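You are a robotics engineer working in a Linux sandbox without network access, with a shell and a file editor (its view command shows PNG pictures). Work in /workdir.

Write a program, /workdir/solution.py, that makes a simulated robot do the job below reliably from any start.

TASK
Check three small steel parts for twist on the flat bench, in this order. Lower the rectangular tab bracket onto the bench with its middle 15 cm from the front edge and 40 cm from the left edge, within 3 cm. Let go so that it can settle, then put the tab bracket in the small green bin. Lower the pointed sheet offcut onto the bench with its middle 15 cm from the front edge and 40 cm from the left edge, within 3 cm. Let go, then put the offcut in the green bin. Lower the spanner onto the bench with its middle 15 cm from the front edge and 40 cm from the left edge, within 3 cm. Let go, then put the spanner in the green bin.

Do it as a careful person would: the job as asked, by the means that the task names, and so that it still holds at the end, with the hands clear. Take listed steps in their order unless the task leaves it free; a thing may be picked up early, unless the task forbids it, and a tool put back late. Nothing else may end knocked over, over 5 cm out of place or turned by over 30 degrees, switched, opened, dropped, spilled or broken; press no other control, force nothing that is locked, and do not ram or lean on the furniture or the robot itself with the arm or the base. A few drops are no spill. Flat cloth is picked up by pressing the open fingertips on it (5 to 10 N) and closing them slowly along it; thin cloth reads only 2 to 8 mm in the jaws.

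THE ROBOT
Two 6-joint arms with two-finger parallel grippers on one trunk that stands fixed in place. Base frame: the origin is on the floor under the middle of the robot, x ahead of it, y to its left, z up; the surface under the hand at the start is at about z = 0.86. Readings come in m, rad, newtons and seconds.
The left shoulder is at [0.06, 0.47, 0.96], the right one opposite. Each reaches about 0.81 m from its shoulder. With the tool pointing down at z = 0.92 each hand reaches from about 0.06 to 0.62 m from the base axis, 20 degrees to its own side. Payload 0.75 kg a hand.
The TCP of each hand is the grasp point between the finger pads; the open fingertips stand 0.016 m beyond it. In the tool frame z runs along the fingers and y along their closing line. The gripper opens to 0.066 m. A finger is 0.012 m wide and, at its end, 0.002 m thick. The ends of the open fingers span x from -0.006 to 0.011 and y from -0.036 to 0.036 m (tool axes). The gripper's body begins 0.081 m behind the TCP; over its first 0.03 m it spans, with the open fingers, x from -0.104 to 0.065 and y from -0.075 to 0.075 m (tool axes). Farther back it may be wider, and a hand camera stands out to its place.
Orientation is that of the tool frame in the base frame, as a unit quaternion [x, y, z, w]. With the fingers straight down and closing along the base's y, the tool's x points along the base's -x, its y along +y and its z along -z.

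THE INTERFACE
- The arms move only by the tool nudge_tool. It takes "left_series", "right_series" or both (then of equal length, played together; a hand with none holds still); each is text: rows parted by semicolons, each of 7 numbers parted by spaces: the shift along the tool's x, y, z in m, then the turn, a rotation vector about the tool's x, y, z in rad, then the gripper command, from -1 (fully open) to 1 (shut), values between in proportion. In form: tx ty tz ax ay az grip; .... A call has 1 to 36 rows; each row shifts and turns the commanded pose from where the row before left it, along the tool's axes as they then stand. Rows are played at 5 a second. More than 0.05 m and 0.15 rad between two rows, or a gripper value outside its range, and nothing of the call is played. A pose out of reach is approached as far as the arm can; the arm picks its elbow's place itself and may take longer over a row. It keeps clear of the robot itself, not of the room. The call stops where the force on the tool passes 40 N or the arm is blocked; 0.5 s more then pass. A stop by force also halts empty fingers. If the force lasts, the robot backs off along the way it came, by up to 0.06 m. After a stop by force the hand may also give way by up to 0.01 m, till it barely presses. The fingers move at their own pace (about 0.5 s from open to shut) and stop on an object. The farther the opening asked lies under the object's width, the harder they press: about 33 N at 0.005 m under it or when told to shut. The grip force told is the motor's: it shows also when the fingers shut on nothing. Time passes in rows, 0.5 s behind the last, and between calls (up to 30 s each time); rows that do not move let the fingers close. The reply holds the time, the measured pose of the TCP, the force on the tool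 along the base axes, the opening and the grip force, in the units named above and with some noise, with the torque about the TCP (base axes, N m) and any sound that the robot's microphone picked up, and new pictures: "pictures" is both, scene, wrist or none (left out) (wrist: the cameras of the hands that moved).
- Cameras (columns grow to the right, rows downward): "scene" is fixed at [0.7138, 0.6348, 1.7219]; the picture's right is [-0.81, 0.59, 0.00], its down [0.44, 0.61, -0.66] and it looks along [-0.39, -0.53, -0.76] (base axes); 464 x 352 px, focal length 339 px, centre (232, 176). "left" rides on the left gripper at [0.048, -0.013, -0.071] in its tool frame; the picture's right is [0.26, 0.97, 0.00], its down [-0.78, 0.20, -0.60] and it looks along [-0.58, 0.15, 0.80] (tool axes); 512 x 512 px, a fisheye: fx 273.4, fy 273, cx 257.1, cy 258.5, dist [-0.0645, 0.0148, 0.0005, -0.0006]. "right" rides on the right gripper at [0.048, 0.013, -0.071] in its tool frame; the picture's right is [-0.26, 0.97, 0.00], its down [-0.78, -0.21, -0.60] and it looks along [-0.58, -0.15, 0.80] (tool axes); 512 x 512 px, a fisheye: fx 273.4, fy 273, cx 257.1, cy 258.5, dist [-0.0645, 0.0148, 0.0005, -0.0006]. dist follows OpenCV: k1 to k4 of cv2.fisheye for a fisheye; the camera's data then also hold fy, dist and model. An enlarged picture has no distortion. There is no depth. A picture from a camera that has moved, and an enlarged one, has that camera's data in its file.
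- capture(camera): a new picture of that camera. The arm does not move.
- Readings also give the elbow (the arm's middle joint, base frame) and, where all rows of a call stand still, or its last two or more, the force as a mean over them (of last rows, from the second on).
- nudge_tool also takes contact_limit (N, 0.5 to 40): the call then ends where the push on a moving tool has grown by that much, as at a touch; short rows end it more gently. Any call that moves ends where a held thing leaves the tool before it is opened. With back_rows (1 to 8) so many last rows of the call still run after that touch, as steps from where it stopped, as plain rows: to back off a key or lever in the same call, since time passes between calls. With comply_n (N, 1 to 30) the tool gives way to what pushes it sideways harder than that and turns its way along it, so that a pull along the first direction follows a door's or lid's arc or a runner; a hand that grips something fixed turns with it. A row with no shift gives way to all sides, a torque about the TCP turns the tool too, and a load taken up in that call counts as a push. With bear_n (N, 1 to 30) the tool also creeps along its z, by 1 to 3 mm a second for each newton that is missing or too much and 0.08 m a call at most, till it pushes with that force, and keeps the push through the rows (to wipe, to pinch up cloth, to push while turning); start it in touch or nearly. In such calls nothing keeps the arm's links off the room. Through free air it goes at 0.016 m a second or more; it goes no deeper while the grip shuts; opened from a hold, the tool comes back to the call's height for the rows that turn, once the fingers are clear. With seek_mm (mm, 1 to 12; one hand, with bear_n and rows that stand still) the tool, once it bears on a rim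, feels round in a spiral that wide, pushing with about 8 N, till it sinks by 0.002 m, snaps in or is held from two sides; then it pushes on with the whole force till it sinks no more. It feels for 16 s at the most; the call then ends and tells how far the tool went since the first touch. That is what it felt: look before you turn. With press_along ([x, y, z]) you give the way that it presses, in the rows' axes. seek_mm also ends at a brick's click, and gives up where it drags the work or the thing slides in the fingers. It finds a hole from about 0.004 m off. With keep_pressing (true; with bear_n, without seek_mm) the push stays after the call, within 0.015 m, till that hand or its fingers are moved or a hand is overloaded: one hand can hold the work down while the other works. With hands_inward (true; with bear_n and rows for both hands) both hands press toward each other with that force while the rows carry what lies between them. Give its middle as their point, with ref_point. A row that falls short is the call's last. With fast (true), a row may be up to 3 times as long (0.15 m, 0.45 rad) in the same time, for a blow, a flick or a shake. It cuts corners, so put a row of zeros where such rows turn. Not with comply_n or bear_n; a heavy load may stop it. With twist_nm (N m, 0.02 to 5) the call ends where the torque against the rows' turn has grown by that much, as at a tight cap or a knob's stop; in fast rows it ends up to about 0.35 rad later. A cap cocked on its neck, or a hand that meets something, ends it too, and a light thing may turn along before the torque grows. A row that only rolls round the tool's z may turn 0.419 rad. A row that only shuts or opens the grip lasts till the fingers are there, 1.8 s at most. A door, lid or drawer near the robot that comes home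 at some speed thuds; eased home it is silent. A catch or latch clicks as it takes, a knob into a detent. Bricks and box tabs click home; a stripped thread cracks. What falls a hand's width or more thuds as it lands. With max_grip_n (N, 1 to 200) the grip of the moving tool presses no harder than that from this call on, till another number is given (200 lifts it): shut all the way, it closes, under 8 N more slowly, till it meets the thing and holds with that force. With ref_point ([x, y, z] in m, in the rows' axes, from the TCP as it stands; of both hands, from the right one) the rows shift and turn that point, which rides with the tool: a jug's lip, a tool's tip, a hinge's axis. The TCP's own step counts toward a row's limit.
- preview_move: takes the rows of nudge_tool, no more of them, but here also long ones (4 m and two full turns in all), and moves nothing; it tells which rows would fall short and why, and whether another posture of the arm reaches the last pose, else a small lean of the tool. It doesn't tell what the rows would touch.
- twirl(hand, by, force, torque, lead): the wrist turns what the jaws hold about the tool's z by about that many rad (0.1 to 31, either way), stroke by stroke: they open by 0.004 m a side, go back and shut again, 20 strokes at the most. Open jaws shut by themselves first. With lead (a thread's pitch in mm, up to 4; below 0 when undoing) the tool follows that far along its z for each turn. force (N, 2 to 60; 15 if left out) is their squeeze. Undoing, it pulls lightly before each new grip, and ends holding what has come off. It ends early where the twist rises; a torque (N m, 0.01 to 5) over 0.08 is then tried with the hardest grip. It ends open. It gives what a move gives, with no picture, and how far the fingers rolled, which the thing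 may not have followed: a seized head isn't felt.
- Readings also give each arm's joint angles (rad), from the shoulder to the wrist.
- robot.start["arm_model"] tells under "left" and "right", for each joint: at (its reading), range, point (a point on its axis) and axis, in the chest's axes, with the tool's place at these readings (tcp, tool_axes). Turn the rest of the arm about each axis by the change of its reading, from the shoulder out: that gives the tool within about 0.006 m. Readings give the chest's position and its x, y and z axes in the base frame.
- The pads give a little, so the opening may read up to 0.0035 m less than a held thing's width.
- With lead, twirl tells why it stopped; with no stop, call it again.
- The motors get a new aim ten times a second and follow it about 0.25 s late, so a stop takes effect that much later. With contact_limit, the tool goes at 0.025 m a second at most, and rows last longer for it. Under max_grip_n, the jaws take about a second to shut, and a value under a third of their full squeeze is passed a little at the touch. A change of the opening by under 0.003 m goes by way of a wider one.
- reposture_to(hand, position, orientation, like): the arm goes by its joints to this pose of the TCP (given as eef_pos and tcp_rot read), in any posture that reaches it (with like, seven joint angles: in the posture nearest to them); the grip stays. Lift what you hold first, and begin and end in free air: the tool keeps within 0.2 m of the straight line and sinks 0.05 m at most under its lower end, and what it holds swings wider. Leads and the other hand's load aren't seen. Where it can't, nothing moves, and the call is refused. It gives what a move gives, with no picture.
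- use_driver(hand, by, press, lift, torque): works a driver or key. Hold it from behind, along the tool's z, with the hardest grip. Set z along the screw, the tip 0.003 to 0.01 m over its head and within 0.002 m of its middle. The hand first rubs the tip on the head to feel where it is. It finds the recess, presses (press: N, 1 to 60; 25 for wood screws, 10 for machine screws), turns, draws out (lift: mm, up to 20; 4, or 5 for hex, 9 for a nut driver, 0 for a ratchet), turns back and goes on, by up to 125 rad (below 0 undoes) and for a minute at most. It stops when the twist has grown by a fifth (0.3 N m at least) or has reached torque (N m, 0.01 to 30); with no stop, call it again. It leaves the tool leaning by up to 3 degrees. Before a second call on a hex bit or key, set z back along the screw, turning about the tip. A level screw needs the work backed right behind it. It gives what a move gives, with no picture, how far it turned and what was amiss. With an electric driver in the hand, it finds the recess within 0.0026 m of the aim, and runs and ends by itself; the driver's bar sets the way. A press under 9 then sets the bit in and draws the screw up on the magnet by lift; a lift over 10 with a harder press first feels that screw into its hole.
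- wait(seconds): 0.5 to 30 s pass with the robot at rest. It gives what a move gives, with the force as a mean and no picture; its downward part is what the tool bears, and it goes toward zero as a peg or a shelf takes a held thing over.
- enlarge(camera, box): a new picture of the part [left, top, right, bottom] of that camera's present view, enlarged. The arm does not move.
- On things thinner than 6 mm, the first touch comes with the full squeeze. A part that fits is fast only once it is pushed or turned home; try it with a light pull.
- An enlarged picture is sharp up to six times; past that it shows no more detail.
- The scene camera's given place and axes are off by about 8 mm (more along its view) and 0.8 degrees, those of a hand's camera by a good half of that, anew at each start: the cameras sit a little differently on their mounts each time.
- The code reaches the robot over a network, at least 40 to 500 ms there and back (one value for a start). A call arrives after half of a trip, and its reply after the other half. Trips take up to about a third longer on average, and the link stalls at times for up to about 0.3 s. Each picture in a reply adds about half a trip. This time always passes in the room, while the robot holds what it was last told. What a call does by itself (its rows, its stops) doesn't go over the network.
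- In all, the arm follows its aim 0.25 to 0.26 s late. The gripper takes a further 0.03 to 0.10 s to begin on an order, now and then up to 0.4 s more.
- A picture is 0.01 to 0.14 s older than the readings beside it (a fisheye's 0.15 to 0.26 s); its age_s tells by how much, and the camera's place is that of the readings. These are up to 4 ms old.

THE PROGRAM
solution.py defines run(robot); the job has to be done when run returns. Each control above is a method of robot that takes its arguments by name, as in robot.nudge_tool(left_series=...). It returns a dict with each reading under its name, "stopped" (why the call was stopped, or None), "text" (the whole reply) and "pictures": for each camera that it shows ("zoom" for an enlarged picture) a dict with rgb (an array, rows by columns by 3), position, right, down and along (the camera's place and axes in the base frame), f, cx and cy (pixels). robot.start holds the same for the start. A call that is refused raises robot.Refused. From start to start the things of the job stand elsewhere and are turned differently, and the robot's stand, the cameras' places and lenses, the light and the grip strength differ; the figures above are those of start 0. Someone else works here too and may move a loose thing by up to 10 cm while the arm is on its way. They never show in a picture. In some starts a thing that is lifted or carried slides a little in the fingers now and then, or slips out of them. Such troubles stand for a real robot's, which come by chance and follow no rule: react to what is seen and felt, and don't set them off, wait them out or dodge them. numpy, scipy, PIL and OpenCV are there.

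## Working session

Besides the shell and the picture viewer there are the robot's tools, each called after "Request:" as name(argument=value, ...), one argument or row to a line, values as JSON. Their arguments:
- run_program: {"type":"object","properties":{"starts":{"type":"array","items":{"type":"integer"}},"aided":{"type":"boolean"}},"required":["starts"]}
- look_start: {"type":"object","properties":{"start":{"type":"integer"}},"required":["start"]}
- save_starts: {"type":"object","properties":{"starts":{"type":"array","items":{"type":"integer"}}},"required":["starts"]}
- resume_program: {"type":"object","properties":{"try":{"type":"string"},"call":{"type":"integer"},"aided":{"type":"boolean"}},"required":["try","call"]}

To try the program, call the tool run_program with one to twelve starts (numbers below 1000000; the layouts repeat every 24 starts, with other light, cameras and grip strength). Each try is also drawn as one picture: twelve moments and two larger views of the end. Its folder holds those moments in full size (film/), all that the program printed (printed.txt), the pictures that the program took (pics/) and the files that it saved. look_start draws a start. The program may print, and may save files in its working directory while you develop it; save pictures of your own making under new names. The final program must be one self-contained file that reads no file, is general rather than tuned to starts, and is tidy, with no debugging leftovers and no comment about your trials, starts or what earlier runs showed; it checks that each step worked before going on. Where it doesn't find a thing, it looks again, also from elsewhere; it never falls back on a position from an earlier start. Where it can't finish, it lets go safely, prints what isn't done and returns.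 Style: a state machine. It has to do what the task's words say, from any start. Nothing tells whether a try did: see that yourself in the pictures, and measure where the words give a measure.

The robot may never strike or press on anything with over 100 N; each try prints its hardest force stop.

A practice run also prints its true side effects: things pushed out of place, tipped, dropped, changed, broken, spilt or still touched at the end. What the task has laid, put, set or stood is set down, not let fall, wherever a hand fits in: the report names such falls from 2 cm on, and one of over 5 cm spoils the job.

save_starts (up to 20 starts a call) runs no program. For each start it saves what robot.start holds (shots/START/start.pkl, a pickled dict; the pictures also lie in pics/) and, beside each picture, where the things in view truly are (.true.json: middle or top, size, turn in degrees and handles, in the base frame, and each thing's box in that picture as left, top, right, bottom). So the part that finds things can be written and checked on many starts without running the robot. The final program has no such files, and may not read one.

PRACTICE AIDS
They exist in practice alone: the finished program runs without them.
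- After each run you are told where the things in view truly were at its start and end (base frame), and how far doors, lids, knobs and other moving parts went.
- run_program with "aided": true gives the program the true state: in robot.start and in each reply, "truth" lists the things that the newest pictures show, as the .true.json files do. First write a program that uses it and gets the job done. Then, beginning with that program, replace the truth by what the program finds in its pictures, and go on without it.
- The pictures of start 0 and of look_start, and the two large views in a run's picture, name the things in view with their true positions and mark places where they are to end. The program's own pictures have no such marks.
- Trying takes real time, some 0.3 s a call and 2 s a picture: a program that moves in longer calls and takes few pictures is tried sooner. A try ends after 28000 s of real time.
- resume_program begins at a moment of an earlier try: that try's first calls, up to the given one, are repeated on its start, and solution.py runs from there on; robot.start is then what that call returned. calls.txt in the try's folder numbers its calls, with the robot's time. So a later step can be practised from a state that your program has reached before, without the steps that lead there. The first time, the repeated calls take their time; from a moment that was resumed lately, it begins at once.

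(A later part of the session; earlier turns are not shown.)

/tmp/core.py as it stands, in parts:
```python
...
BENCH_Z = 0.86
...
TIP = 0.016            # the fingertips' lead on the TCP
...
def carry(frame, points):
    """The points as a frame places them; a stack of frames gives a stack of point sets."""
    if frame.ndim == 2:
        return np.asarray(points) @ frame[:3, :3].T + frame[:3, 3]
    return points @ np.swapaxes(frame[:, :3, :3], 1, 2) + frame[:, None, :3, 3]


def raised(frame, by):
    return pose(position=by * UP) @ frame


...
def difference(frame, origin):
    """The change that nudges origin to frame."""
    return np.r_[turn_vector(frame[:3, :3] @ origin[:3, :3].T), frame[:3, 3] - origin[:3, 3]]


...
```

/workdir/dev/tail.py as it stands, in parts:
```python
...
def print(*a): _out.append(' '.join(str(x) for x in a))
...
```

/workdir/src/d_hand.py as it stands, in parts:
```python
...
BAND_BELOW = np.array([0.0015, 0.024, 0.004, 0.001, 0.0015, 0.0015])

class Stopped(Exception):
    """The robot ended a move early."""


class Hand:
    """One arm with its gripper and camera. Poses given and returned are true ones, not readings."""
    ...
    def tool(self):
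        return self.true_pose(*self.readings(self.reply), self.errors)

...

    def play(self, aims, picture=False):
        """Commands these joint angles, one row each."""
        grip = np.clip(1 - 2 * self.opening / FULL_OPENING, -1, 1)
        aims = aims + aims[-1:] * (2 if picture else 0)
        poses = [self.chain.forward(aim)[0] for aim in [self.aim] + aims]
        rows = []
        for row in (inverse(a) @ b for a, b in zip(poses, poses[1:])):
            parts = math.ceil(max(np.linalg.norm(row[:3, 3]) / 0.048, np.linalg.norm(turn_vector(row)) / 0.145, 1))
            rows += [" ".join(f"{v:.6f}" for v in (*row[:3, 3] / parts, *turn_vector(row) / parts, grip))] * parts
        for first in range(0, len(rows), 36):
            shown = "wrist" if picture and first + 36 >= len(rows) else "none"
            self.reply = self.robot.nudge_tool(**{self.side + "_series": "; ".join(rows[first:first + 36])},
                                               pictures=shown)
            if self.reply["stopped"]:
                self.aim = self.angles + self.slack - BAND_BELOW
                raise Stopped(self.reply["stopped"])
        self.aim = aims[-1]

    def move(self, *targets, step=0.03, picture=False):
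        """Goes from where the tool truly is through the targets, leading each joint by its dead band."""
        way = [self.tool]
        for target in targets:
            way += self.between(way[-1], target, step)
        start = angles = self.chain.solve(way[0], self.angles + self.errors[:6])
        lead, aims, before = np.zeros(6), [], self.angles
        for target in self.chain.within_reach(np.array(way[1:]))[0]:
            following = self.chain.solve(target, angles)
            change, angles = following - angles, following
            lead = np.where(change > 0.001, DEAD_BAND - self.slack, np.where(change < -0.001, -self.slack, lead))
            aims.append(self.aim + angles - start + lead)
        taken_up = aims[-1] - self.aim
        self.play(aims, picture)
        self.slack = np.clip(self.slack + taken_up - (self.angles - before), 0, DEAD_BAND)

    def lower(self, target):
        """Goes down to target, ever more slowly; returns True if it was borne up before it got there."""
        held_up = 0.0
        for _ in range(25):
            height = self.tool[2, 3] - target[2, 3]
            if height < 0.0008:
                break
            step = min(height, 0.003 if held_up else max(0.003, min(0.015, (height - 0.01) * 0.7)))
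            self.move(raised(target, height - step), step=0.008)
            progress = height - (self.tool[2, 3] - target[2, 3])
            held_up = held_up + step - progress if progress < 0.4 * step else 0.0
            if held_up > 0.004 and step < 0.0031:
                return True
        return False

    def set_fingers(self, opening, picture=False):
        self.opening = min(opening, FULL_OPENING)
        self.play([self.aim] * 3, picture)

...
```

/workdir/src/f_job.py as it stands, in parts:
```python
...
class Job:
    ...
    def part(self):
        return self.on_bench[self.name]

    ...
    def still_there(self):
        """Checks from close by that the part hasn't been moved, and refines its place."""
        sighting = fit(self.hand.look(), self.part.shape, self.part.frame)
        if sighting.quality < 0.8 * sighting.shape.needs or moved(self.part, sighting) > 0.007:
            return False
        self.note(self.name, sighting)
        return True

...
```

```bash
cd /workdir && cat src/e_plan.py
```

```text
# ---------------------------------------------------------------- planning

ROLL_LIMIT = 2.7
LEANS = np.radians([0, 7, -7, 13, -13, 18, -18, 22, -22, 26, -26])
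RELEASE_GAP = 0.007
BODY = np.vstack([edge[:, :3] for corners, z in (
    (rectangle(0.023, 0.075), -0.072), (rectangle(0.034, 0.075), -0.094),
    (np.add(rectangle(0.011, 0.026), (0.054, 0)), -0.067), (np.add(rectangle(0.024, 0.026), (-0.084, 0)), -0.09))
    for edge in lines(corners, z, 0.014)] + [[(x, y, -0.072) for x, y in rectangle(0.023, 0.075)]])


def gripper_points(opening):
    """Points on the outside of the fingers and of the gripper's body, in the tool frame."""
    fingers = [np.linspace(a, b, 6, endpoint=False) for side in (1, -1)
               for corners in [finger_corners(opening, side)] for a, b in zip(corners, corners[1:])]
    return np.vstack([np.reshape(fingers, (-1, 3)), BODY])


def gaps_to(things, points, flat=False):
    """Each point's distance to the nearest of the things; below 0 it is inside one."""
    gaps = np.full(points.shape[:-1], 1.0)
    for thing in things:
        x, y, z = np.moveaxis(carry(inverse(thing.frame), points), -1, 0)
        for x0, x1, y0, y1, top in thing.shape.blocks:
            beside = np.maximum(np.maximum(x0 - x, x - x1), np.maximum(y0 - y, y - y1))
            gaps = np.minimum(gaps, beside if flat else np.maximum(beside, z - top))
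    return gaps


def crowding(gap, wanted):
    return (np.maximum(wanted - gap, 0) / wanted) ** 2


@dataclass
class Hold:
    grip: Grip
    tool: np.ndarray      # the tool's pose in the part's frame
    opening: float        # of the fingers, on the way to the part
    cost: float


@dataclass
class Plan:
    hand: Hand
    hold: Hold
    goal: np.ndarray      # the part's pose once it is set down
    cost: float
    purpose: str = ""


def holds_of(shape):
    for grip, half_turn, lean in itertools.product(shape.grips, (0, math.pi), LEANS):
        rotation = turn((grip.closing - math.pi / 2 + half_turn) * UP) @ DOWNWARD @ turn((0, lean, 0))
        tips = pose(rotation, grip.point + 0.0065 * abs(math.sin(lean)) * UP)
        yield Hold(grip, tips @ pose(position=(-0.0015, 0, -TIP)), grip.width + 0.02, grip.cost + 2 * lean ** 2)


def strain(hand, tools, free_lean):
    """The cost of these tool poses to the arm; endless if the wrist can't roll so far or the tool must lean on."""
    roll, extra = np.abs(hand.chain.roll(tools)), hand.chain.within_reach(tools)[1]
    return np.where((roll > ROLL_LIMIT) | (extra > free_lean), np.inf, 0.3 * (roll / ROLL_LIMIT) ** 4 + 20 * extra ** 2)


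def ways_to_pick(hand, part, others, corner):
    """The holds in which the hand can take the part where it lies, with what each costs."""
    ways = []
    for hold in holds_of(part.shape):
        tool = part.frame @ hold.tool
        effort, options = hold.cost + strain(hand, tool[None], 0.02)[0], []
        for gap, narrowness in ((0.022, 0.0), (0.015, 0.08), (0.010, 0.2), (0.006, 0.5)) if effort < np.inf else ():
            points = carry(tool, gripper_points(hold.grip.width + gap))
            cost = effort + narrowness + crowding(gaps_to(others, points).min(), 0.006)
            if hold.grip.point[2] == 0:
                cost += min(0.3 * crowding(carry(inverse(corner), points[points[:, 2] < BENCH_Z + 0.012])[:, 0].min(
                    initial=1), 0.004), 1.0)
            options.append(Hold(hold.grip, hold.tool, hold.grip.width + gap, cost))
        ways += sorted(options, key=lambda option: option.cost)[:1]
    return ways


def best_plan(hand, shape, holds, goals, goal_costs, bin_seen, others):
    """The cheapest pairing of a hold with a goal pose, or None."""
    best = None
    for hold in sorted(holds, key=lambda one: one.cost):
        tools = goals @ hold.tool
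        costs = hold.cost + goal_costs + strain(hand, tools, 0.17)
        keep = np.flatnonzero(costs < (best.cost if best else np.inf))
        if not len(keep):
            continue
        gripper, part = gripper_points(hold.grip.width + RELEASE_GAP), carry(inverse(hold.tool), shape.outline)
        tools, costs = tools[keep], costs[keep]
        down = hand.chain.within_reach(tools)[0]
        dip = goals[keep, 2, 3] - carry(down, part)[..., 2].min(1)
        down[:, 2, 3] += dip
        costs += 60 * dip + np.minimum(crowding(gaps_to(others, carry(down, gripper)).min(1), 0.006), 0.8)
        wall_gap = gaps_to([bin_seen], carry(down, gripper)).min(1)
        for height in (0.02, 0.04):
            above = hand.chain.within_reach(raised(down, height))[0]
            wall_gap = np.minimum(wall_gap, gaps_to([bin_seen], carry(above, gripper)).min(1))
        costs += 2 * crowding(wall_gap, 0.009)
        if best is None or costs.min() < best.cost:
            best = Plan(hand, hold, goals[keep[costs.argmin()]], costs.min())
    return best


def overlap(shape, goals, things):
    """The cost of laying the shape on or right beside the things, at each goal."""
    nearness = np.clip((0.008 - gaps_to(things, carry(goals, shape.outline), flat=True)) / 0.012, 0, 1)
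    return (nearness * (1 + shape.outline[:, 2] / 0.006)).mean(1) * 2 + 0.3 * nearness.max(1)


def bench_goals(shape, frames, costs, things):
    """Goal poses on the bench at these places, in all directions, and what they cost."""
    turns = np.array([flat_pose(0, 0, yaw, 0) for yaw in np.radians(np.arange(0, 360, 15))])
    goals = (np.array(frames)[:, None] @ turns).reshape(-1, 4, 4)
    gaps = gaps_to(things, carry(goals, shape.outline), flat=True).min(1)
    return goals, np.repeat(costs, len(turns)) + 1.5 * crowding(gaps, 0.025) + 10 * (gaps < 0.003)


def bin_goals(shape, bin_frame, things):
    """Goal poses on the bin's floor, and what they cost."""
    long, goals, costs = shape.radius > BIN_INSIDE[1], [], []
    for yaw in np.radians(np.arange(0, 360, 1 if long else 15)):
        points = carry(flat_pose(0, 0, yaw), shape.outline)[:, :2]
        middle, room = (points.max(0) + points.min(0)) / 2, BIN_INSIDE - np.ptp(points, axis=0) / 2
        for shift in [(0, 0)] if long else itertools.product(np.linspace(-0.8, 0.8, 7), np.linspace(-0.75, 0.75, 5)):
            gap = (room * (1 - np.abs(shift))).min()
            if gap > 0.002:
                goals.append(bin_frame @ flat_pose(*(room * shift - middle), yaw, BIN_FLOOR))
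                costs.append(-400 * gap if long else 2 * crowding(gap, 0.012))
    goals = np.array(goals)
    return goals, np.subtract(costs, min(costs)) + overlap(shape, goals, things)
```

```bash
cd /workdir && cat src/f_job.py; cat dev/tail.py dev/build.sh
```

```text
# ---------------------------------------------------------------- the job

# Where each hand looks at the bench from: x, y, z, spin and lean in degrees.
SURVEYS = {
    "left": ((0.38, 0.50, 1.06, 0, 0), (0.40, 0.42, 1.02, 50, 0), (0.40, 0.32, 1.06, 0, 0), (0.42, 0.34, 1.00, -55, 0),
             (0.40, 0.26, 1.02, -110, 0), (0.40, 0.14, 1.02, -60, 10), (0.38, 0.04, 1.04, -35, 25)),
    "right": ((0.35, -0.30, 1.06, 0, 0), (0.38, -0.25, 1.03, 55, 0), (0.38, -0.15, 1.03, 110, 0),
              (0.37, -0.06, 1.04, 60, 15), (0.36, 0.00, 1.04, 10, 25), (0.36, 0.06, 1.02, 60, 30))}
AREAS = {"left": ((0.2, -0.25), (0.66, 0.66)), "right": ((0.2, -0.45), (0.66, 0.25))}
PARKING = {"left": (0.30, 0.47, 1.12), "right": (0.30, -0.47, 1.12)}
HOVER = 0.085          # the fingertips' height on their way, clear of the bin
NEARBY = 0.125         # how far around its last place a thing is looked for
GOOD_PLAN = 2.0
IN_FINGERS = np.array([0.08, 0.08, 0.05, 0.005, 0.004, 0.002])
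MOST_PICKS, MOST_STATES = 12, 400


def moved(before, after):
    """How far the outline has moved between two sightings."""
    if before.shape is not after.shape:
        return np.inf
    return np.linalg.norm(carry(before.frame, before.shape.outline) - carry(after.frame, after.shape.outline),
                          axis=1).max()


class Job:
    """The state machine. Each state does one step, checks it and returns the next state."""

    def __init__(self, robot):
        self.robot = robot
        self.hands = {side: Hand(robot, side) for side in ("left", "right")}
        self.hand = self.hands["left"]
        self.corner = self.bin = self.plan = None
        self.on_bench = {}            # name: sighting
        self.in_bin = {}              # name: sighting in the bin's frame
        self.checked = []
        self.waiting, self.name, self.picks = list(PARTS), None, 0
        self.held = None              # the tool's pose in the frame of the part that it holds

    def run(self):
        state = self.start
        for _ in range(MOST_STATES):
            try:
                state = state()
            except (Stopped, self.robot.Refused) as trouble:
                print(f"a move was cut short: {trouble}")
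                state = self.recover
            if state is None:
                break
        self.finish()

    # ---- what is known

    @property
    def part(self):
        return self.on_bench[self.name]

    @property
    def spot(self):
        return self.corner @ flat_pose(SPOT_FROM_FRONT, -SPOT_FROM_LEFT, 0, 0)

    def others(self):
        binned = [replace(one, frame=self.bin.frame @ one.frame) for one in self.in_bin.values()]
        return binned + [one for name, one in self.on_bench.items() if name != self.name]

    def note(self, name, sighting):
        if name == "bin":
            yaw = yaw_of(sighting.frame)
            if self.bin and abs(wrap(yaw - yaw_of(self.bin.frame))) > math.pi / 2:
                yaw += math.pi
            self.bin = replace(sighting, frame=flat_pose(*sighting.place, yaw))
        else:
            self.on_bench[name] = sighting

    def see(self, name, views, low, high):
        sighting = search(views, name, low, high, self.bin.frame if self.bin else None)
        if sighting:
            self.note(name, sighting)
        return sighting

    def see_near(self, name, views, place, distance=NEARBY):
        return self.see(name, views, place - distance, place + distance)

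    # ---- looking

    def rise(self, picture=False):
        height = self.hand.tool[2, 3] - TIP - BENCH_Z
        if height < HOVER - 0.012:
            self.hand.move(raised(self.hand.tool, HOVER - height), step=0.015, picture=picture)

    def park(self):
        self.rise()
        self.hand.move(self.hand.chain.outward_pose(PARKING[self.hand.side], 0, 0))

    def use(self, hand):
        if hand is not self.hand:
            self.park()
            self.hand = hand

    def survey(self):
        """Looks over the hand's side of the bench, and calibrates the hand if that isn't done."""
        hand, views = self.hand, []
        self.rise()
        for shift in (0.0, -0.025, 0.025):
            for *position, spin, lean in SURVEYS[hand.side]:
                hand.move(hand.chain.outward_pose(np.add(position, shift), *np.radians((spin, lean))), picture=True)
                views.append(hand.look())
            hand.calibrated = hand.calibrated or calibrate(hand, views) > 150
            if hand.calibrated:
                break
        return views

    def look_around(self, name, place):
        """Looks for a thing from above this place, from one side after the other."""
        hand, views = self.hand, []
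        out = np.r_[place, 0] - hand.chain.shoulder * (1, 1, 0)
        position = hand.chain.shoulder * (1, 1, 0) + unit(out) * np.clip(np.linalg.norm(out), 0.25, 0.58)
        self.rise()
        for roll, height in ((0, 0.16), (1.2, 0.13), (-1.2, 0.13)):
            spin = math.atan2(out[1], out[0]) + roll
            hand.move(hand.chain.outward_pose(position + (BENCH_Z + height) * UP, spin, 0), picture=True)
            views.append(hand.look())
            sighting = self.see_near(name, views, place, 0.16)
            if sighting:
                return sighting
        return None

    def look_everywhere(self, name):
        for hand in sorted(self.hands.values(), key=lambda one: one is not self.hand):
            self.use(hand)
            sighting = self.see(name, self.survey(), *AREAS[hand.side])
            if sighting:
                return sighting
        return None

    # ---- planning

    def lane(self):
        """The room that the spanner will need in the bin."""
        if "spanner" not in self.waiting:
            return []
        goals, costs = bin_goals(SPANNER, self.bin.frame, self.others())
        plans = [best_plan(hand, SPANNER, list(holds_of(SPANNER)), goals, costs, self.bin, [])
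                 for hand in self.hands.values()]
        plan = next((one for one in plans if one and one.cost < GOOD_PLAN), None)
        return [Sighting(LANE, plan.goal, 1, 1)] if plan else []

    def plan_check(self, hand, holds):
        shifts = [(0, 0)] + [(0.012 * math.cos(a), 0.012 * math.sin(a)) for a in np.arange(8) * math.pi / 4]
        goals, costs = bench_goals(self.part.shape, [self.spot @ flat_pose(*shift, 0, 0) for shift in shifts],
                                   40 * np.linalg.norm(shifts, axis=1), self.others() + [self.bin])
        costs += 0.05 * np.abs(wrap(np.arctan2(goals[:, 1, 0], goals[:, 0, 0]) - yaw_of(self.part.frame)))
        return best_plan(hand, self.part.shape, holds, goals, costs, self.bin, self.others())

    def plan_bin(self, hand, holds):
        goals, costs = bin_goals(self.part.shape, self.bin.frame, [])
        soft = overlap(self.part.shape, goals, self.others() + self.lane())
        return best_plan(hand, self.part.shape, holds, goals, costs + 0.5 * (soft - soft.min()), self.bin, self.others())

    def plan_relay(self, hand, holds):
        """A place on the bench from which the other hand can take the part."""
        shape, things = self.part.shape, self.others() + [self.bin]
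        other = next(one for one in self.hands.values() if one is not hand)
        front = carry(self.corner, (0, -self.corner[1, 3], 0))[0]
        places = [flat_pose(front + x, y, 0) for x in np.arange(0.03, 0.14, 0.02) for y in np.arange(-0.14, 0.17, 0.02)]
        goals, costs = bench_goals(shape, places, np.zeros(len(places)), things)
        costs += 0.3 * crowding(carry(inverse(self.corner), carry(goals, shape.outline))[..., 0].min(1), 0.02)
        costs += 0.3 * crowding(goals[:, 0, 3] - front, 0.07)
        costs += np.min([2 * hold.cost + strain(other, pose(position=0.02 * UP) @ goals @ hold.tool, 0.02)
                         for hold in holds_of(shape)], 0)
        return best_plan(hand, shape, holds, goals, costs, self.bin, self.others())

    def make_plan(self, hand, holds):
        """Takes the part to where it is due if this hand can, else toward the other hand."""
        purpose = "bin" if self.name in self.checked else "check"
        plan = (self.plan_bin if purpose == "bin" else self.plan_check)(hand, holds)
        if plan is None or (purpose == "bin" and plan.cost > GOOD_PLAN):
            relay = self.plan_relay(hand, holds)
            if relay and (plan is None or relay.cost + GOOD_PLAN / 2 < plan.cost):
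                return replace(relay, purpose="relay", cost=relay.cost + GOOD_PLAN)
        return plan and replace(plan, purpose=purpose)

    # ---- the states

    def start(self):
        self.name = None
        views = []
        for _ in range(2):
            views += self.survey()
            self.corner = find_corner(views)
            if self.corner is not None:
                break
        if self.corner is None or not self.hand.calibrated:
            print("the bench could not be made out")
            return None
        if not (self.see("bin", views, *AREAS["left"]) or self.look_everywhere("bin")):
            print("the green bin was not found")
            return None
        for name in PARTS:
            self.see(name, views, *AREAS["left"])
        return self.next_part

    def next_part(self):
        if not self.waiting:
            return None
        self.name, self.picks = self.waiting.pop(0), 0
        return self.choose if self.name in self.on_bench else self.find

    def find(self):
        last = self.on_bench.pop(self.name, None)
        if (last and self.look_around(self.name, last.place)) or self.look_everywhere(self.name):
            return self.judge
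        print(f"the {self.name} was not found")
        return self.next_part

    def judge(self):
        """Decides what is left to do with the part where it was just seen."""
        if self.name in self.checked and inside(self.bin.frame, self.part.frame[:3, 3]):
            sighting = self.on_bench.pop(self.name)
            self.in_bin[self.name] = replace(sighting, frame=inverse(self.bin.frame) @ sighting.frame)
            print(f"the {self.name} is in the bin")
            return self.next_part
        return self.choose

    def choose(self):
        self.picks += 1
        plans = [self.make_plan(hand, holds) for hand in self.hands.values()
                 for holds in [ways_to_pick(hand, self.part, self.others() + [self.bin], self.corner)] if holds]
        self.plan = min(filter(None, plans), key=lambda plan: plan.cost, default=None)
        if self.plan is None or self.picks > MOST_PICKS:
            print(f"the {self.name} could not be taken where it is due")
            return self.next_part
        if self.plan.hand is not self.hand:
            self.use(self.plan.hand)
            views = [] if self.hand.calibrated else self.survey()
            if views and self.see_near("bin", views, self.bin.place):
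                self.see_near(self.name, views, self.part.place)
                return self.choose
        return self.approach

    def approach(self):
        hand, hold, expected = self.hand, self.plan.hold, self.part
        self.rise()
        hand.opening = hold.opening
        hand.move(raised(expected.frame @ hold.tool, HOVER), picture=True)
        if not self.see_near(self.name, [hand.look()], expected.place):
            if not self.look_around(self.name, expected.place):
                return self.find
            if moved(expected, self.part) > 0.012:
                return self.judge
            hand.move(raised(self.part.frame @ hold.tool, HOVER))
        return self.judge if moved(expected, self.part) > 0.012 else self.grasp

    def still_there(self):
        """Checks from close by that the part hasn't been moved, and refines its place."""
        sighting = fit(self.hand.look(), self.part.shape, self.part.frame)
        if sighting.quality < 0.8 * sighting.shape.needs or moved(self.part, sighting) > 0.007:
            return False
        self.note(self.name, sighting)
        return True

    def grasp(self):
        hand, hold = self.hand, self.plan.hold
        hand.move(raised(self.part.frame @ hold.tool, 0.03), step=0.015, picture=True)
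        if not self.still_there():
            return self.approach_again
        hand.lower(raised(self.part.frame @ hold.tool, -0.008 if hold.grip.point[2] == 0 else 0))
        if not self.still_there():
            return self.approach_again
        hand.set_fingers(0)
        self.held = hold.tool
        if not self.holding():
            return self.recover
        return self.carry_part

    def approach_again(self):
        self.rise()
        return self.choose

    def holding(self):
        return self.held is not None and -0.004 < self.hand.width - self.plan.hold.grip.width < 0.006

    def carry_part(self):
        hand, plan = self.hand, self.plan
        near_bin = min(np.linalg.norm(frame[:2, 3] - self.bin.place) for frame in (self.part.frame, plan.goal)) < 0.2
        height = BIN_TOP + 0.025 if near_bin else 0.045
        level = [raised(frame, BENCH_Z + height - frame[2, 3]) @ self.held for frame in (self.part.frame, plan.goal)]
        hand.move(level[0], step=0.012, picture=True)
        self.feel_and_see()
        hand.move(level[1], step=0.02, picture=True)
        return self.aim_at_bin if plan.purpose == "bin" else self.set_down

    def feel_and_see(self):
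        """Checks that the part is still held, and measures how it sits in the fingers."""
        view = self.hand.look()
        sighting = fit(view, self.part.shape, view.tool @ inverse(self.held), IN_FINGERS)
        print("   in hand", round(sighting.quality, 2), sighting.seen, self.hand.width,
              (difference(inverse(view.tool) @ sighting.frame, inverse(self.held)) * [57, 57, 57, 1e3, 1e3, 1e3]).round(1))
        if not self.holding():
            raise Stopped(f"the {self.name} is no longer in the fingers")
        return view

    def aim_at_bin(self):
        hand, before = self.hand, self.bin
        view = self.feel_and_see()
        if not (self.see_near("bin", [view], before.place) or self.look_around("bin", before.place)):
            print("the green bin is no longer to be seen")
            return self.recover
        if moved(before, self.bin) > 0.012:
            self.plan = self.make_plan(hand, [self.plan.hold])
            self.note(self.name, replace(self.part, frame=flat_pose(*(hand.tool @ inverse(self.held))[:2, 3],
                                                                  yaw_of(hand.tool @ inverse(self.held)))))
            return self.carry_part if self.plan else self.recover
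        self.plan.goal = self.bin.frame @ inverse(before.frame) @ self.plan.goal
        entry = raised(self.plan.goal @ self.held, BIN_TOP - BIN_FLOOR + 0.012)
        hand.lower(entry)
        for _ in range(4):
            if np.linalg.norm(hand.tool[:2, 3] - entry[:2, 3]) < 0.0015:
                break
            hand.move(raised(entry, hand.tool[2, 3] - entry[2, 3] - 0.001))
        return self.set_down

    def set_down(self):
        hand, plan = self.hand, self.plan
        self.feel_and_see()
        touched = hand.lower(raised(plan.goal @ self.held, -0.009))
        print("   set down", touched, (difference(hand.tool, plan.goal @ self.held) * [57, 57, 57, 1e3, 1e3, 1e3]).round(1))
        hand.set_fingers(plan.hold.grip.width + (RELEASE_GAP if plan.purpose == "bin" else 0.012))
        self.held = None
        self.note(self.name, replace(self.part, frame=plan.goal))
        self.rise(picture=True)
        return self.verify

    def verify(self):
        place = self.plan.goal[:2, 3]
        if not (self.see_near(self.name, [self.hand.look()], place, 0.05) or self.look_around(self.name, place)):
            return self.find
        if self.plan.purpose == "check":
            off = np.linalg.norm(self.part.place - self.spot[:2, 3])
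            if off < 0.75 * SPOT_TOLERANCE:
                self.robot.wait(seconds=1.5)
                self.checked.append(self.name)
                print(f"the {self.name} lies {1000 * off:.0f} mm from the check spot")
        return self.judge

    def recover(self):
        if self.name is None:
            return self.start
        if self.held is not None:
            self.note(self.name, replace(self.part, frame=flat_pose(*self.hand.tool[:2, 3], 0)))
            self.hand.set_fingers(self.plan.hold.opening)
            self.held = None
        return self.find

    def finish(self):
        self.park()
        for name in PARTS:
            if name not in self.checked:
                print(f"not done: the {name} was not laid on the check spot")
            if name not in self.in_bin:
                print(f"not done: the {name} is not in the bin")


def run(robot):
    Job(robot).run()


import pickle as _pickle, traceback as _tb, time as _time, builtins as _bi
np.set_printoptions(precision=4, suppress=True, linewidth=170)
_out=[]
def print(*a): _out.append(' '.join(str(x) for x in a))
class _Logger:
    def __init__(s, robot):
        s.robot=robot; s.Refused=robot.Refused; s.log=[]; s.start=s.note('start',{},robot.start)
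    def note(s,name,kw,r):
        c=dict(r); c['pictures']={k:dict(p,rgb=cv2.imencode('.png',p['rgb'])[1]) for k,p in (r.get('pictures') or {}).items()}
        s.log.append((name,kw,c)); s.last=r
        return r
    def __getattr__(s,name):
        f=getattr(s.robot,name)
        return lambda **kw: s.note(name,kw,f(**kw))
_K=np.array([57.3]*3+[1e3]*3); _ev=[]
def _at(job): return len(job.robot.log)-1
def _trace(name):
    f=getattr(Job,name)
    def g(job,*a,**k):
        t=_time.process_time(); n=_at(job)
        print('[%d] %s %s %s'%(n,name,job.name,job.hand.side[0]))
        r=f(job,*a,**k)
        if name=='choose' and job.plan:
            p=job.plan; print('    plan',p.hand.side,p.purpose,'cost %.2f'%p.cost,'grip',p.hold.grip.point,'lean %.0f'%np.degrees(np.arccos(-p.hold.tool[2,2])),'open %.3f'%p.hold.opening,'goal',p.goal[:2,3].round(3),'%.0f'%np.degrees(yaw_of(p.goal)),'cpu %.1f'%(_time.process_time()-t))
        return r
    g.__name__=name; setattr(Job,name,g)
for _n in 'start find choose approach grasp carry_part aim_at_bin set_down verify recover look_around look_everywhere'.split():
    if hasattr(Job,_n): _trace(_n)
_search,_fit,_lower,_cal=search,fit,Hand.lower,calibrate
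_depth=[0]; _L=[None]
def search(views,name,*a):
    _depth[0]+=1; r=_search(views,name,*a); _depth[0]-=1
    print('    search',name,len(views),r and '%s %.0f q%.2f s%.2f %s'%(r.place.round(4),np.degrees(yaw_of(r.frame)),r.quality,r.seen,SHAPES[name].index(r.shape)))
    _ev.append(('search',len(_L[0].log)-1,views[-1].hand.side,name,r and (SHAPES[name].index(r.shape),r.frame,r.quality),views[-1].hand.errors)); return r
def fit(view,shape,start,*a,**k):
    r=_fit(view,shape,start,*a,**k)
    if not _depth[0]:
        print('    fit',shape.name,'q%.2f s%.2f'%(r.quality,r.seen),(difference(r.frame,start)*_K).round(1))
        _ev.append(('fit',len(_L[0].log)-1,view.hand.side,shape.name,(SHAPES[shape.name].index(shape),r.frame,r.quality),view.hand.errors))
    return r
def _lw(h,target,*a,**k):
    n=len(_L[0].log); r=_lower(h,target,*a,**k); print('    lower',r,len(_L[0].log)-n,'calls',(difference(h.tool,target)*_K).round(1),'F',h.reply[h.side+'_contact_force']); return r
Hand.lower=_lw
def calibrate(h,V):
    r=_cal(h,V); print('    cal',r,(h.errors*np.r_[[57.3]*9,[1e3]*3]).round(1)); return r
_run=run
def run(robot):
    L=_L[0]=_Logger(robot); _out.clear(); _ev.clear()
    try: _run(L)
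    except Exception: print(_tb.format_exc()[-1200:]); _bi.print(_out[-1])
    finally:
        _pickle.dump(L.log,open('log.pkl','wb')); _pickle.dump(_ev,open('ev.pkl','wb')); open('trace.txt','w').write('\n'.join(_out)+'\n')
        _bi.print('; '.join(o for o in _out if not o.startswith((' ','[')))[-700:])
#!/bin/bash
cd /workdir; cat src/*.py > /tmp/sol.py; [ "$1" != final ] && cat dev/tail.py >> /tmp/sol.py; [ -n "$2" ] && cat $2 >> /tmp/sol.py; python -m py_compile /tmp/sol.py && cp /tmp/sol.py solution.py
```

```bash
cd /workdir && cat dev/lib.py dev/calls.py dev/t8.py dev/mont.py; ls runs/009_start5 runs/009_start5/pics | head -40; cat runs/009_start5/trace.txt | head -60; cat shots/0/pics/*true.json 2>/dev/null | head -c 2500; ls shots/0 shots/0/pics
```

```text
import sys,pickle,glob,time,types,os,math
import numpy as np, cv2
sys.path.insert(0,'/workdir/dev')
from mont import mont
np.set_printoptions(precision=4, suppress=True, linewidth=170)
def core():
    m=types.ModuleType('core'); sys.modules['core']=m
    src=''.join(open(f).read() for f in sorted(glob.glob('/workdir/src/*.py')))
    open('/tmp/core.py','w').write(src)
    exec(compile(src,'/tmp/core.py','exec'),m.__dict__); return m
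S=core()
def load(run):
    L=pickle.load(open('/workdir/runs/%s/log.pkl'%run,'rb'))
    for name,kw,r in L:
        for p in r.get('pictures',{}).values(): p['rgb']=cv2.imdecode(p['rgb'],1)
    return L
def truths(L):
    T={}
    for _,_,r in L:
        for t in r.get('truth') or []:
            for k in ('bracket','offcut','spanner','green bin','bench'):
                if k in t['name'] and 'goal' not in t['name']: T[k.split()[-1]]=t
    return T
def views(L,side):
    class R: start=L[0][2]
    h=S.Hand(R,side)
    return h,[S.View(h,r) for _,_,r in L if side in r.get('pictures',{})]
def bgr(v): return np.ascontiguousarray(v.lens['rgb'][...,::-1])
def save(ims,cols,size=None): cv2.imwrite('/workdir/view/a.png',mont(ims,cols,size))
def calibrated(run,side,L=None):
    L=L or load(run); h,V=views(L,side); e,pl=pickle.load(open('/workdir/runs/%s/cal.pkl'%run,'rb'))[side]
    h.errors=e
    for v,p in zip(V,pl): v.play=p
    for v in V: v.update()
    return h,V,truths(L)
def dots(im,px,k=1,off=(0,0),col=(0,0,255),r=1.2):
    for q in np.reshape(px,(-1,2)): cv2.circle(im,tuple(int(round(((x-o+.5)*k-.5)*16)) for x,o in zip(q,off)),int(r*16),col,-1,cv2.LINE_AA,4)
    return im
def overlay(v,sh,frame,im=None,k=1,off=(0,0),r=1.0):
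    im=bgr(v) if im is None else im
    return dots(im,v.pixels(S.carry(frame,np.vstack(sh.edges+sh.extra)[:,:3])),k,off,r=r)
def crop(v,sh,frame,size=400,mark=True):
    px=v.pixels(S.carry(frame,np.vstack(sh.edges+sh.extra)[:,:3])); c=(px.max(0)+px.min(0))/2; h=np.ptp(px,axis=0).max()*.62+6; k=size/(2*h); o=c-h
    M=np.array([[k,0,-(o[0]-.5)*k-.5],[0,k,-(o[1]-.5)*k-.5]]); im=cv2.warpAffine(bgr(v),M,(size,size),flags=cv2.INTER_CUBIC)
    return dots(im,px,k,o,r=1.1) if mark else im
from lib import *
L=pickle.load(open('/workdir/runs/%s/log.pkl'%sys.argv[1],'rb')); side=sys.argv[4] if len(sys.argv)>4 else 'left'
for k in range(int(sys.argv[2]),min(len(L),int(sys.argv[3])+1)):
    n,kw,r=L[k]; rows=np.array([[float(x) for x in w.split()] for w in kw.get(side+'_series','0 0 0 0 0 0 0').split(';')])
    print(k,'t%.0f'%r['time'],len(rows),'sum',(rows[:,:3].sum(0)*1e3).round(0),'g%.2f'%rows[-1,6],np.array(r[side+'_eef_pos']),'F',np.round(r[side+'_contact_force']),'w',r[side+'_gripper_width'],r[side+'_grip_force'],'P' if r['pictures'] else '',(r['stopped'] or '')[:70])
from lib import *
import json
def truth(s):
    T={}
    for f in glob.glob('../shots/%d/pics/*.true.json'%s):
        d=json.load(open(f))
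        for t in (d if isinstance(d,list) else d.get('things',d.get('truth',[]))):
            for k in ('bracket','offcut','spanner','green bin','bench'):
                if k in t['name'] and 'goal' not in t['name']: T[k.split()[-1]]=t
    return T
def setup(s):
    class R: start=pickle.load(open('../shots/%d/start.pkl'%s,'rb'))
    T=truth(s); j=S.Job(R); b=T['bench']['centre']; j.corner=S.flat_pose(b[0]-.36,b[1]+1.21,0)
    for n in ('bin',)+S.PARTS: j.note(n,S.Sighting(S.SHAPES[n][0],S.flat_pose(*T[n]['centre'][:2],np.radians(T[n]['yaw'])),1,1))
    for h in j.hands.values(): h.calibrated=True
    j.use=lambda h:setattr(j,'hand',h)
    return j
def one(s):
    j=setup(s); o='%2d L%.3f'%(s,np.linalg.norm(j.bin.place-[.06,.47])); t=time.time(); S.print=lambda *a:0
    while j.next_part():
        o+=' |'
        for k in range(4):
            j.choose(); p=j.plan
            if p is None: o+=' NONE'; break
            o+=' %s%s g%d l%.0f %.1f'%(p.hand.side[0].upper(),p.purpose[0],j.part.shape.grips.index(p.hold.grip),np.degrees(np.arccos(-p.hold.tool[2,2])),p.cost)
            j.note(j.name,S.replace(j.part,frame=p.goal))
            if p.purpose=='check': j.checked.append(j.name)
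            if p.purpose=='bin': j.judge(); break
    im=np.full((150,200,3),255,np.uint8)
    for sh,f in [(S.BIN,np.eye(4))]+[(x.shape,x.frame) for x in j.in_bin.values()]:
        P=S.carry(f,sh.points); dots(im,np.c_[100+P[:,0]*1e3,75-P[:,1]*1e3],col=(0,0,0),r=.8)
    cv2.putText(im,str(s),(2,12),0,.4,(0,0,255))
    return o+' t%.0f'%(time.time()-t),im
if __name__=='__main__':
    from multiprocessing import Pool
    ims=[]
    for o,im in Pool(2).imap(one,[int(a) for a in sys.argv[1:]] or range(24)): print(o,flush=True); ims.append(im)
    save(ims,6)
import sys,cv2,numpy as np,glob
def mont(ims,cols,size=None):
    h=max(i.shape[0] for i in ims); w=max(i.shape[1] for i in ims)
    out=np.zeros((h*((len(ims)+cols-1)//cols),w*cols,3),np.uint8)
    for k,i in enumerate(ims):
        if i.ndim==2: i=cv2.cvtColor(i,cv2.COLOR_GRAY2BGR)
        out[k//cols*h:k//cols*h+i.shape[0],k%cols*w:k%cols*w+i.shape[1]]=i
    if size: out=cv2.resize(out,None,fx=size,fy=size,interpolation=cv2.INTER_AREA)
    return out
if __name__=='__main__':
    out,cols,sc=sys.argv[1],int(sys.argv[2]),float(sys.argv[3])
    ims=[]
    for f in sys.argv[4:]:
        im=cv2.imread(f); cv2.putText(im,f.split('/')[-1][:-4],(3,16),0,0.55,(0,255,255),1); ims.append(im)
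    cv2.imwrite(out,mont(ims,cols,sc))
runs/009_start5:
calls.txt
ev.pkl
film
film.png
log.pkl
pics
printed.txt
solution.py
trace.txt

runs/009_start5/pics:
000_left.json
000_left.png
000_right.json
000_right.png
000_scene.json
000_scene.png
001_left.json
001_left.png
002_left.json
002_left.png
003_left.json
003_left.png
005_left.json
005_left.png
006_left.json
006_left.png
008_left.json
008_left.png
009_left.json
009_left.png
011_left.json
011_left.png
013_left.json
013_left.png
019_left.json
019_left.png
022_left.json
022_left.png
[0] start None l
    cal 1205 [ 0.  -0.5 -0.4  1.6 -2.2  1.4 -0.4 -0.  -0.   3.2 -1.4 -2.2]
    search bin 7 [ 0.4014 -0.0063] -94 q0.98 s1.00 0
    search bracket 7 [0.333  0.3632] -90 q0.99 s1.00 0
    search offcut 7 [0.4214 0.1721] -91 q1.00 s1.00 0
    search spanner 7 [0.3429 0.5147] -90 q0.79 s0.67 0
[7] choose bracket l
    plan left check cost 0.13 grip (0.006, 0, 0) lean 0 open 0.047 goal [0.45  0.256] -45 cpu 0.1
[7] approach bracket l
    search bracket 1 [0.3334 0.3637] -90 q0.94 s1.00 0
[8] grasp bracket l
    fit bracket q0.89 s1.00 [-0.   0.   0.1  1.1  0.2 -0. ]
    lower True 4 calls [ 0.3 -0.2  0.2  1.1  1.8 12.2] F [1.4, 7.0, 32.4]
    fit bracket q0.90 s1.00 [-0.   0.   0.1  0.9  0.3 -0. ]
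a move was cut short: stopped in row 1 (left hand): the force on the tool passed its limit at 47 N (the readings are from after the stop); the commanded pose is now the measured one
[15] recover bracket l
[15] find bracket l
[15] look_around bracket l
    search bracket 1 None
    search bracket 2 None
    search bracket 3 None
[19] look_everywhere bracket l
    search bracket 7 None
    cal 236 [ 0.  -0.   0.   1.2 -0.5 -0.6 -0.  -0.4  0.   1.4 -2.9  0.2]
    search bracket 6 None
the bracket was not found
[33] choose offcut r
    plan left check cost 0.00 grip (-0.036, -0.012, 0.005) lean 0 open 0.024 goal [0.45  0.256] -90 cpu 0.1
[34] approach offcut l
    search offcut 1 [0.4217 0.1727] -90 q0.85 s1.00 0
[35] grasp offcut l
    fit offcut q0.89 s1.00 [-0.  -0.   0.2  0.4  0.4  0. ]
    lower True 5 calls [-0.3 -0.4  0.1  0.7 -0.1  8.6] F [10.6, -7.2, 20.3]
    fit offcut q0.91 s0.67 [-0.  -0.  -0.3  0.5 -0.4  0. ]
[43] recover offcut l
[44] find offcut l
[44] look_around offcut l
    search offcut 1 [0.4207 0.173 ] -91 q0.79 s1.00 0
[46] choose offcut l
    plan left check cost 0.00 grip (-0.036, -0.012, 0.005) lean 0 open 0.024 goal [0.45  0.256] -90 cpu 0.1
[46] approach offcut l
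    search offcut 1 [0.4216 0.1732] -90 q0.82 s1.00 0
[47] grasp offcut l
    fit offcut q0.81 s1.00 [-0.  -0.   0.1  0.5 -0.1  0. ]
    lower True 5 calls [-0.3 -0.4 -0.1  0.9  0.   7.7] F [5.8, -1.4, 20.9]
    fit offcut q0.91 s0.67 [-0.  -0.  -0.2 -0.3 -1.6  0. ]
[55] recover offcut l
[56] find offcut l
[56] look_around offcut l
    search offcut 1 None
    search offcut 2 [0.4214 0.1724] -91 q0.78 s1.00 0
[59] choose offcut l
    plan left check cost 0.00 grip (-0.036, -0.012, 0.005) lean 0 open 0.024 goal [0.45  0.256] -90 cpu 0.1
[59] approach offcut l
    search offcut 1 [0.422  0.1723] -91 q0.87 s1.00 0
[60] grasp offcut l
    fit offcut q0.92 s0.67 [-0.  -0.  -0.   0.2 -0.3  0. ]
    lower True 4 calls [-0.2 -0.3  0.1  0.5 -0.5  7.6] F [7.5, -4.6, 20.3]
    fit offcut q0.91 s0.67 [-0.  -0.  -0.1 -0.  -1.8  0. ]
[67] recover offcut l
{"time_s": 0.0, "things": [{"name": "steel tab bracket", "centre": [0.365, 0.232, 0.871], "size": [0.07, 0.032, 0.022], "yaw": -90.0, "tilt": 0, "foot_top_z": [0.86, 0.882], "box": [170, 150, 234, 188]}, {"name": "steel work bench", "centre": [0.65, -0.6, 0.43], "size": [2.42, 0.72, 0.86], "yaw": -90.0, "tilt": 0, "foot_top_z": [0.0, 0.86], "box": [-27, 67, 451, 378]}, {"name": "small green bin", "centre": [0.449, -0.111, 0.89], "size": [0.19, 0.14, 0.06], "yaw": -169.0, "tilt": 0, "foot_top_z": [0.86, 0.92], "box": [-34, 136, 57, 229]}, {"name": "steel offcut", "centre": [0.352, 0.123, 0.866], "size": [0.075, 0.031, 0.012], "yaw": -90.0, "tilt": 0, "foot_top_z": [0.86, 0.872], "box": [98, 128, 155, 163]}, {"name": "spanner", "centre": [0.396, 0.441, 0.864], "size": [0.174, 0.03, 0.009], "yaw": -90.0, "tilt": 1, "foot_top_z": [0.858, 0.869], "handles": [[0.395, 0.44, 0.864]], "box": [294, 200, 404, 243]}]}{"time_s": 0.0, "things": [{"name":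 "steel tab bracket", "centre": [0.365, 0.232, 0.871], "size": [0.07, 0.032, 0.022], "yaw": -90.0, "tilt": 0, "foot_top_z": [0.86, 0.882]}, {"name": "steel work bench", "centre": [0.65, -0.6, 0.43], "size": [2.42, 0.72, 0.86], "yaw": -90.0, "tilt": 0, "foot_top_z": [0.0, 0.86], "box": [-28, 115, 542, 334]}, {"name": "small green bin", "centre": [0.449, -0.111, 0.89], "size": [0.19, 0.14, 0.06], "yaw": -169.0, "tilt": 0, "foot_top_z": [0.86, 0.92], "box": [436, 115, 528, 223]}, {"name": "steel offcut", "centre": [0.352, 0.123, 0.866], "size": [0.075, 0.031, 0.012], "yaw": -90.0, "tilt": 0, "foot_top_z": [0.86, 0.872]}, {"name": "spanner", "centre": [0.396, 0.441, 0.864], "size": [0.174, 0.03, 0.009], "yaw": -90.0, "tilt": 1, "foot_top_z": [0.858, 0.869], "handles": [[0.395, 0.44, 0.864]]}]}{"time_s": 0.0, "things": [{"name": "steel tab bracket", "centre": [0.365, 0.232, 0.871], "size": [0.07, 0.032, 0.022], "yaw": -90.0, "tilt": 0, "foot_top_z": [0.86, 0.882], "box": [238, 213, 261, 238]}, {"name": "steel work bench", "centre": [0.65, -0.6, 0.43], "size": [2.42, 0.72, 0.86], "yaw": -90.0, "tilt": 0, "foot_top_z": [0.0, 0.86], "box": [0, 0, 368, 352]}, {"name": "small green bin", "centre": [0.449, -0.111, 0.89], "size": [0.19, 0.14, 0.06], "yaw": -169.0, "tilt": 0, "foot_top_z": [0.86, 0.92], "box": [128, 132, 201, 191]}, {"name": "steel offcut", "centre": [0.352, 0.123, 0.866], "size": [0.075, 0.031, 0.012], "yaw": -90.0, "tilt": 0, "foot_top_z": [0.86, 0.872], "box": [223, 190, 242, 207]}, {"name": "spanner", "centre": [shots/0:
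pics
start.pkl

shots/0/pics:
000_left.json
000_left.png
000_left.true.json
000_right.json
000_right.png
000_right.true.json
000_scene.json
000_scene.png
000_scene.true.json
```

View /workdir/start0/pics/000_scene.png

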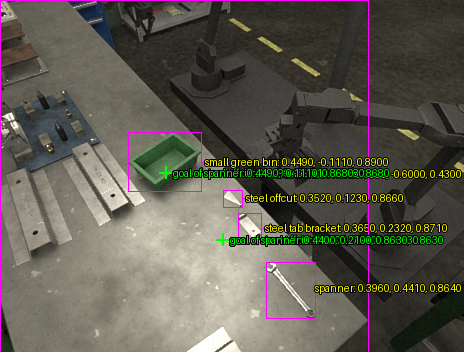

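```bash
cd /workdir/dev && python calls.py 009_start5 8 16; python calls.py 009_start5 35 43; python calls.py 009_start1 8 32
```

```text
8 t41 14 sum [305. 105.   6.] g-0.42 [0.3295 0.3608 0.9626] F [14. -8. -0.] w 0.0472 0.1 P 
9 t44 7 sum [ 2. -3. 67.] g-0.42 [0.3225 0.3663 0.9042] F [ 2. -2.  8.] w 0.0472 0.1 P 
10 t45 2 sum [-1.  3. 15.] g-0.42 [0.3259 0.3658 0.8873] F [ 3. -3.  8.] w 0.0472 0.1  
11 t46 2 sum [-1. -1. 11.] g-0.42 [0.3255 0.3668 0.8771] F [ 3. -2.  7.] w 0.0472 0.0  
12 t46 1 sum [-1. -1.  5.] g-0.42 [0.3266 0.3667 0.8763] F [ 4.  3. 22.] w 0.0472 0.7  
13 t47 1 sum [-2. -1.  3.] g-0.42 [0.327  0.3667 0.8764] F [ 1.  7. 32.] w 0.0479 2.2  
14 t48 3 sum [0. 0. 0.] g-0.42 [0.327  0.3667 0.8764] F [ 0.  7. 31.] w 0.0479 1.8 P 
15 t49 3 sum [0. 0. 0.] g1.00 [0.3237 0.367  0.8768] F [-12.   5.  -1.] w 0.0443 0.0  stopped in row 1 (left hand): the force on the tool passed its limit a
16 t51 6 sum [  3.   1. -90.] g1.00 [0.3265 0.3673 0.9572] F [ -0.  -0. -11.] w 0.031 21.6  
35 t126 13 sum [-128. -259.  142.] g0.27 [0.4078 0.2178 0.9581] F [-13.  11.  -4.] w 0.031 21.3 P 
36 t128 6 sum [ 0. -2. 57.] g0.27 [0.4087 0.2183 0.9073] F [ 3. -4.  6.] w 0.031 21.7 P 
37 t129 2 sum [ 3.  1. 18.] g0.27 [0.4063 0.2196 0.8901] F [ 3. -2.  5.] w 0.031 22.1  
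38 t130 1 sum [0. 0. 5.] g0.27 [0.4065 0.2193 0.8874] F [ 2. -2. 11.] w 0.031 21.8  
39 t131 1 sum [0. 0. 3.] g0.27 [0.4067 0.2192 0.8855] F [11. -9. 16.] w 0.0313 22.0  
40 t132 1 sum [1. 1. 4.] g0.27 [0.4067 0.2192 0.8851] F [ 7. -5. 16.] w 0.031 22.3  
41 t133 1 sum [1. 0. 3.] g0.27 [0.4067 0.2195 0.8844] F [11. -7. 20.] w 0.0313 22.2  
42 t134 3 sum [0. 0. 0.] g0.27 [0.4066 0.2196 0.8841] F [10. -8. 19.] w 0.031 22.0 P 
43 t135 3 sum [0. 0. 0.] g1.00 [0.4064 0.2197 0.884 ] F [ 9. -6. 18.] w 0.031 22.3  
8 t41 13 sum [268. 100.   8.] g-0.64 [0.3428 0.3252 0.9603] F [12. -7. -2.] w 0.054 0.1 P 
9 t44 6 sum [ 1. -6. 62.] g-0.64 [0.336  0.3287 0.9084] F [ 2. -2.  6.] w 0.054 0.2 P 
10 t45 2 sum [-1.  1. 15.] g-0.64 [0.3373 0.3292 0.8931] F [ 2. -0.  6.] w 0.054 0.1  
11 t46 2 sum [-1. -1. 11.] g-0.64 [0.3364 0.3284 0.8823] F [ 1. -2.  6.] w 0.054 0.0  
12 t47 1 sum [-1.  2.  3.] g-0.64 [0.3366 0.3282 0.878 ] F [-5.  1.  5.] w 0.054 0.0  
13 t48 1 sum [ 1. -2.  6.] g-0.64 [0.3378 0.3279 0.8758] F [ 3. -1. 14.] w 0.0536 0.0  
14 t49 1 sum [-0. -0.  3.] g-0.64 [0.3383 0.328  0.8758] F [ 5. -2. 23.] w 0.0543 0.8  
15 t50 1 sum [-1. -1.  3.] g-0.64 [0.3385 0.328  0.8758] F [ 1.  0. 29.] w 0.0547 1.6  
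16 t51 3 sum [0. 0. 0.] g-0.64 [0.3384 0.328  0.8758] F [ 2.  1. 30.] w 0.0543 1.2 P 
17 t52 3 sum [0. 0. 0.] g1.00 [0.336  0.3273 0.8757] F [-14.   4.  18.] w 0.035 0.0  stopped in row 1 (left hand): the force on the tool passed its limit a
18 t54 6 sum [  2.   4. -97.] g1.00 [0.3369 0.3279 0.9635] F [ 1. -1. -9.] w 0.0308 30.7  
19 t58 14 sum [  9.   6. -59.] g1.00 [0.3377 0.3378 1.0214] F [ 2. -2. -9.] w 0.0308 31.2 P 
20 t63 15 sum [ 0. -3. 40.] g1.00 [0.3393 0.3368 0.9948] F [0. 1. 6.] w 0.0308 31.4 P 
21 t69 27 sum [ 1. -1.  4.] g1.00 [0.3367 0.3368 0.9886] F [-2.  1.  3.] w 0.0308 31.0 P 
22 t75 19 sum [ 98. 122. -66.] g1.00 [0.374  0.5063 1.0574] F [-12.  -2.  -7.] w 0.0308 30.4 P 
23 t78 11 sum [  8. -82.  36.] g1.00 [0.3985 0.4285 1.0215] F [-1.  2.  4.] w 0.0308 30.5 P 
24 t81 11 sum [ 43. -87. -45.] g1.00 [0.4    0.3274 1.0584] F [-12.   5.  -8.] w 0.0308 31.0 P 
25 t84 12 sum [-9. 23. 61.] g1.00 [0.4187 0.3444 1.003 ] F [ 1. -2.  6.] w 0.0308 30.8 P 
26 t88 12 sum [-71. -29. -23.] g1.00 [0.4004 0.2695 1.0183] F [-13.   7.  -6.] w 0.0308 30.8 P 
27 t91 12 sum [-119.   -2.    0.] g1.00 [0.4013 0.1472 1.0204] F [-12.  11.  -4.] w 0.0308 30.9 P 
28 t93 8 sum [-70. -78.  -4.] g1.00 [0.3829 0.0452 1.0378] F [-10.  14.  -5.] w 0.0308 30.6 P 
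29 t99 15 sum [ 191.  362. -172.] g1.00 [0.2981 0.4745 1.1219] F [ 2.  0. -9.] w 0.0308 30.9  
30 t102 1 sum [0. 0. 0.] g0.00 [0.2979 0.4766 1.123 ] F [ 5.  0. -4.] w 0.0308 31.0 P 
31 t105 1 sum [0. 0. 0.] g0.00 [0.2978 0.4767 1.1238] F [ 4. -1. -4.] w 0.0308 31.4 P 
32 t108 1 sum [0. 0. 0.] g0.00 [0.2976 0.4766 1.1245] F [ 5. -1. -2.] w 0.0308 31.0 P 
```

```bash
cd /workdir && python - <<'E'
import re
p='src/d_hand.py'; s=open(p).read()
s=s.replace('''    def play(self, aims, picture=False):''','''    def play(self, aims, picture=False, **limits):''')
s=s.replace('''                                               pictures=shown)
            if self.reply["stopped"]:
                self.aim = self.angles + self.slack - BAND_BELOW
''','''                                               pictures=shown, **limits)
            if self.reply["stopped"]:
                self.aim, self.slack = self.angles, BAND_BELOW.copy()
''')
s=s.replace('''    def move(self, *targets, step=0.03, picture=False):''','''    def move(self, *targets, step=0.03, picture=False, **limits):''')
s=s.replace('''        self.play(aims, picture)
        self.slack''','''        self.play(aims, picture, **limits)
        self.slack''')
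a=s.index('    def lower('); b=s.index('    def set_fingers')
s=s[:a]+'''    def lower(self, target, picture=False):
        """Goes down to about the height of target, in ever shorter steps that steer toward it."""
        for _ in range(12):
            height = self.tool[2, 3] - target[2, 3]
            if height < 0.002:
                break
            step = min(height, max(0.005, min(0.02, 0.5 * height)))
            self.move(raised(target, height - step), step=0.008)

    def touch(self, depth):
        """Feels its way straight down by at most depth; returns True if it met something."""
        try:
            self.move(raised(self.tool, -depth), step=0.001, contact_limit=TOUCH)
        except Stopped:
            return True
        return False

'''+s[b:]
s=s.replace('''

class Stopped''','''TOUCH = 4.0            # newtons


class Stopped''')
open(p,'w').write(s)
p='src/f_job.py'; s=open(p).read()
s=s.replace('''        hand.lower(raised(self.part.frame @ hold.tool, -0.008 if hold.grip.point[2] == 0 else 0))
        if not self.still_there():
            return self.approach_again
        hand.set_fingers(0)
        self.held = hold.tool
''','''        hand.lower(raised(self.part.frame @ hold.tool, 0.009))
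        if not self.still_there():
            return self.approach_again
        hand.touch(0.02)
        if not self.still_there():
            return self.approach_again
        self.held = hold.tool
        hand.set_fingers(0)
''')
s=s.replace('''        touched = hand.lower(raised(plan.goal @ self.held, -0.009))
''','''        hand.lower(raised(plan.goal @ self.held, 0.009))
        touched = hand.touch(0.02)
''')
open(p,'w').write(s)
p='dev/tail.py'; s=open(p).read()
s=s.replace('''Hand.lower=_lw
''','''Hand.lower=_lw
_touch=Hand.touch
def _tc(h,*a,**k):
    b=h.tool; n=len(_L[0].log); r=_touch(h,*a,**k); print('    touch',r,len(_L[0].log)-n,'calls',(difference(h.tool,b)*_K).round(1),'tip %.1f'%(1e3*(carry(h.tool,(0,0,TIP))[2]-BENCH_Z)),'F',h.reply[h.side+'_contact_force']); return r
Hand.touch=_tc
''')
open(p,'w').write(s)
E
dev/build.sh
```

```text
(no output)
```

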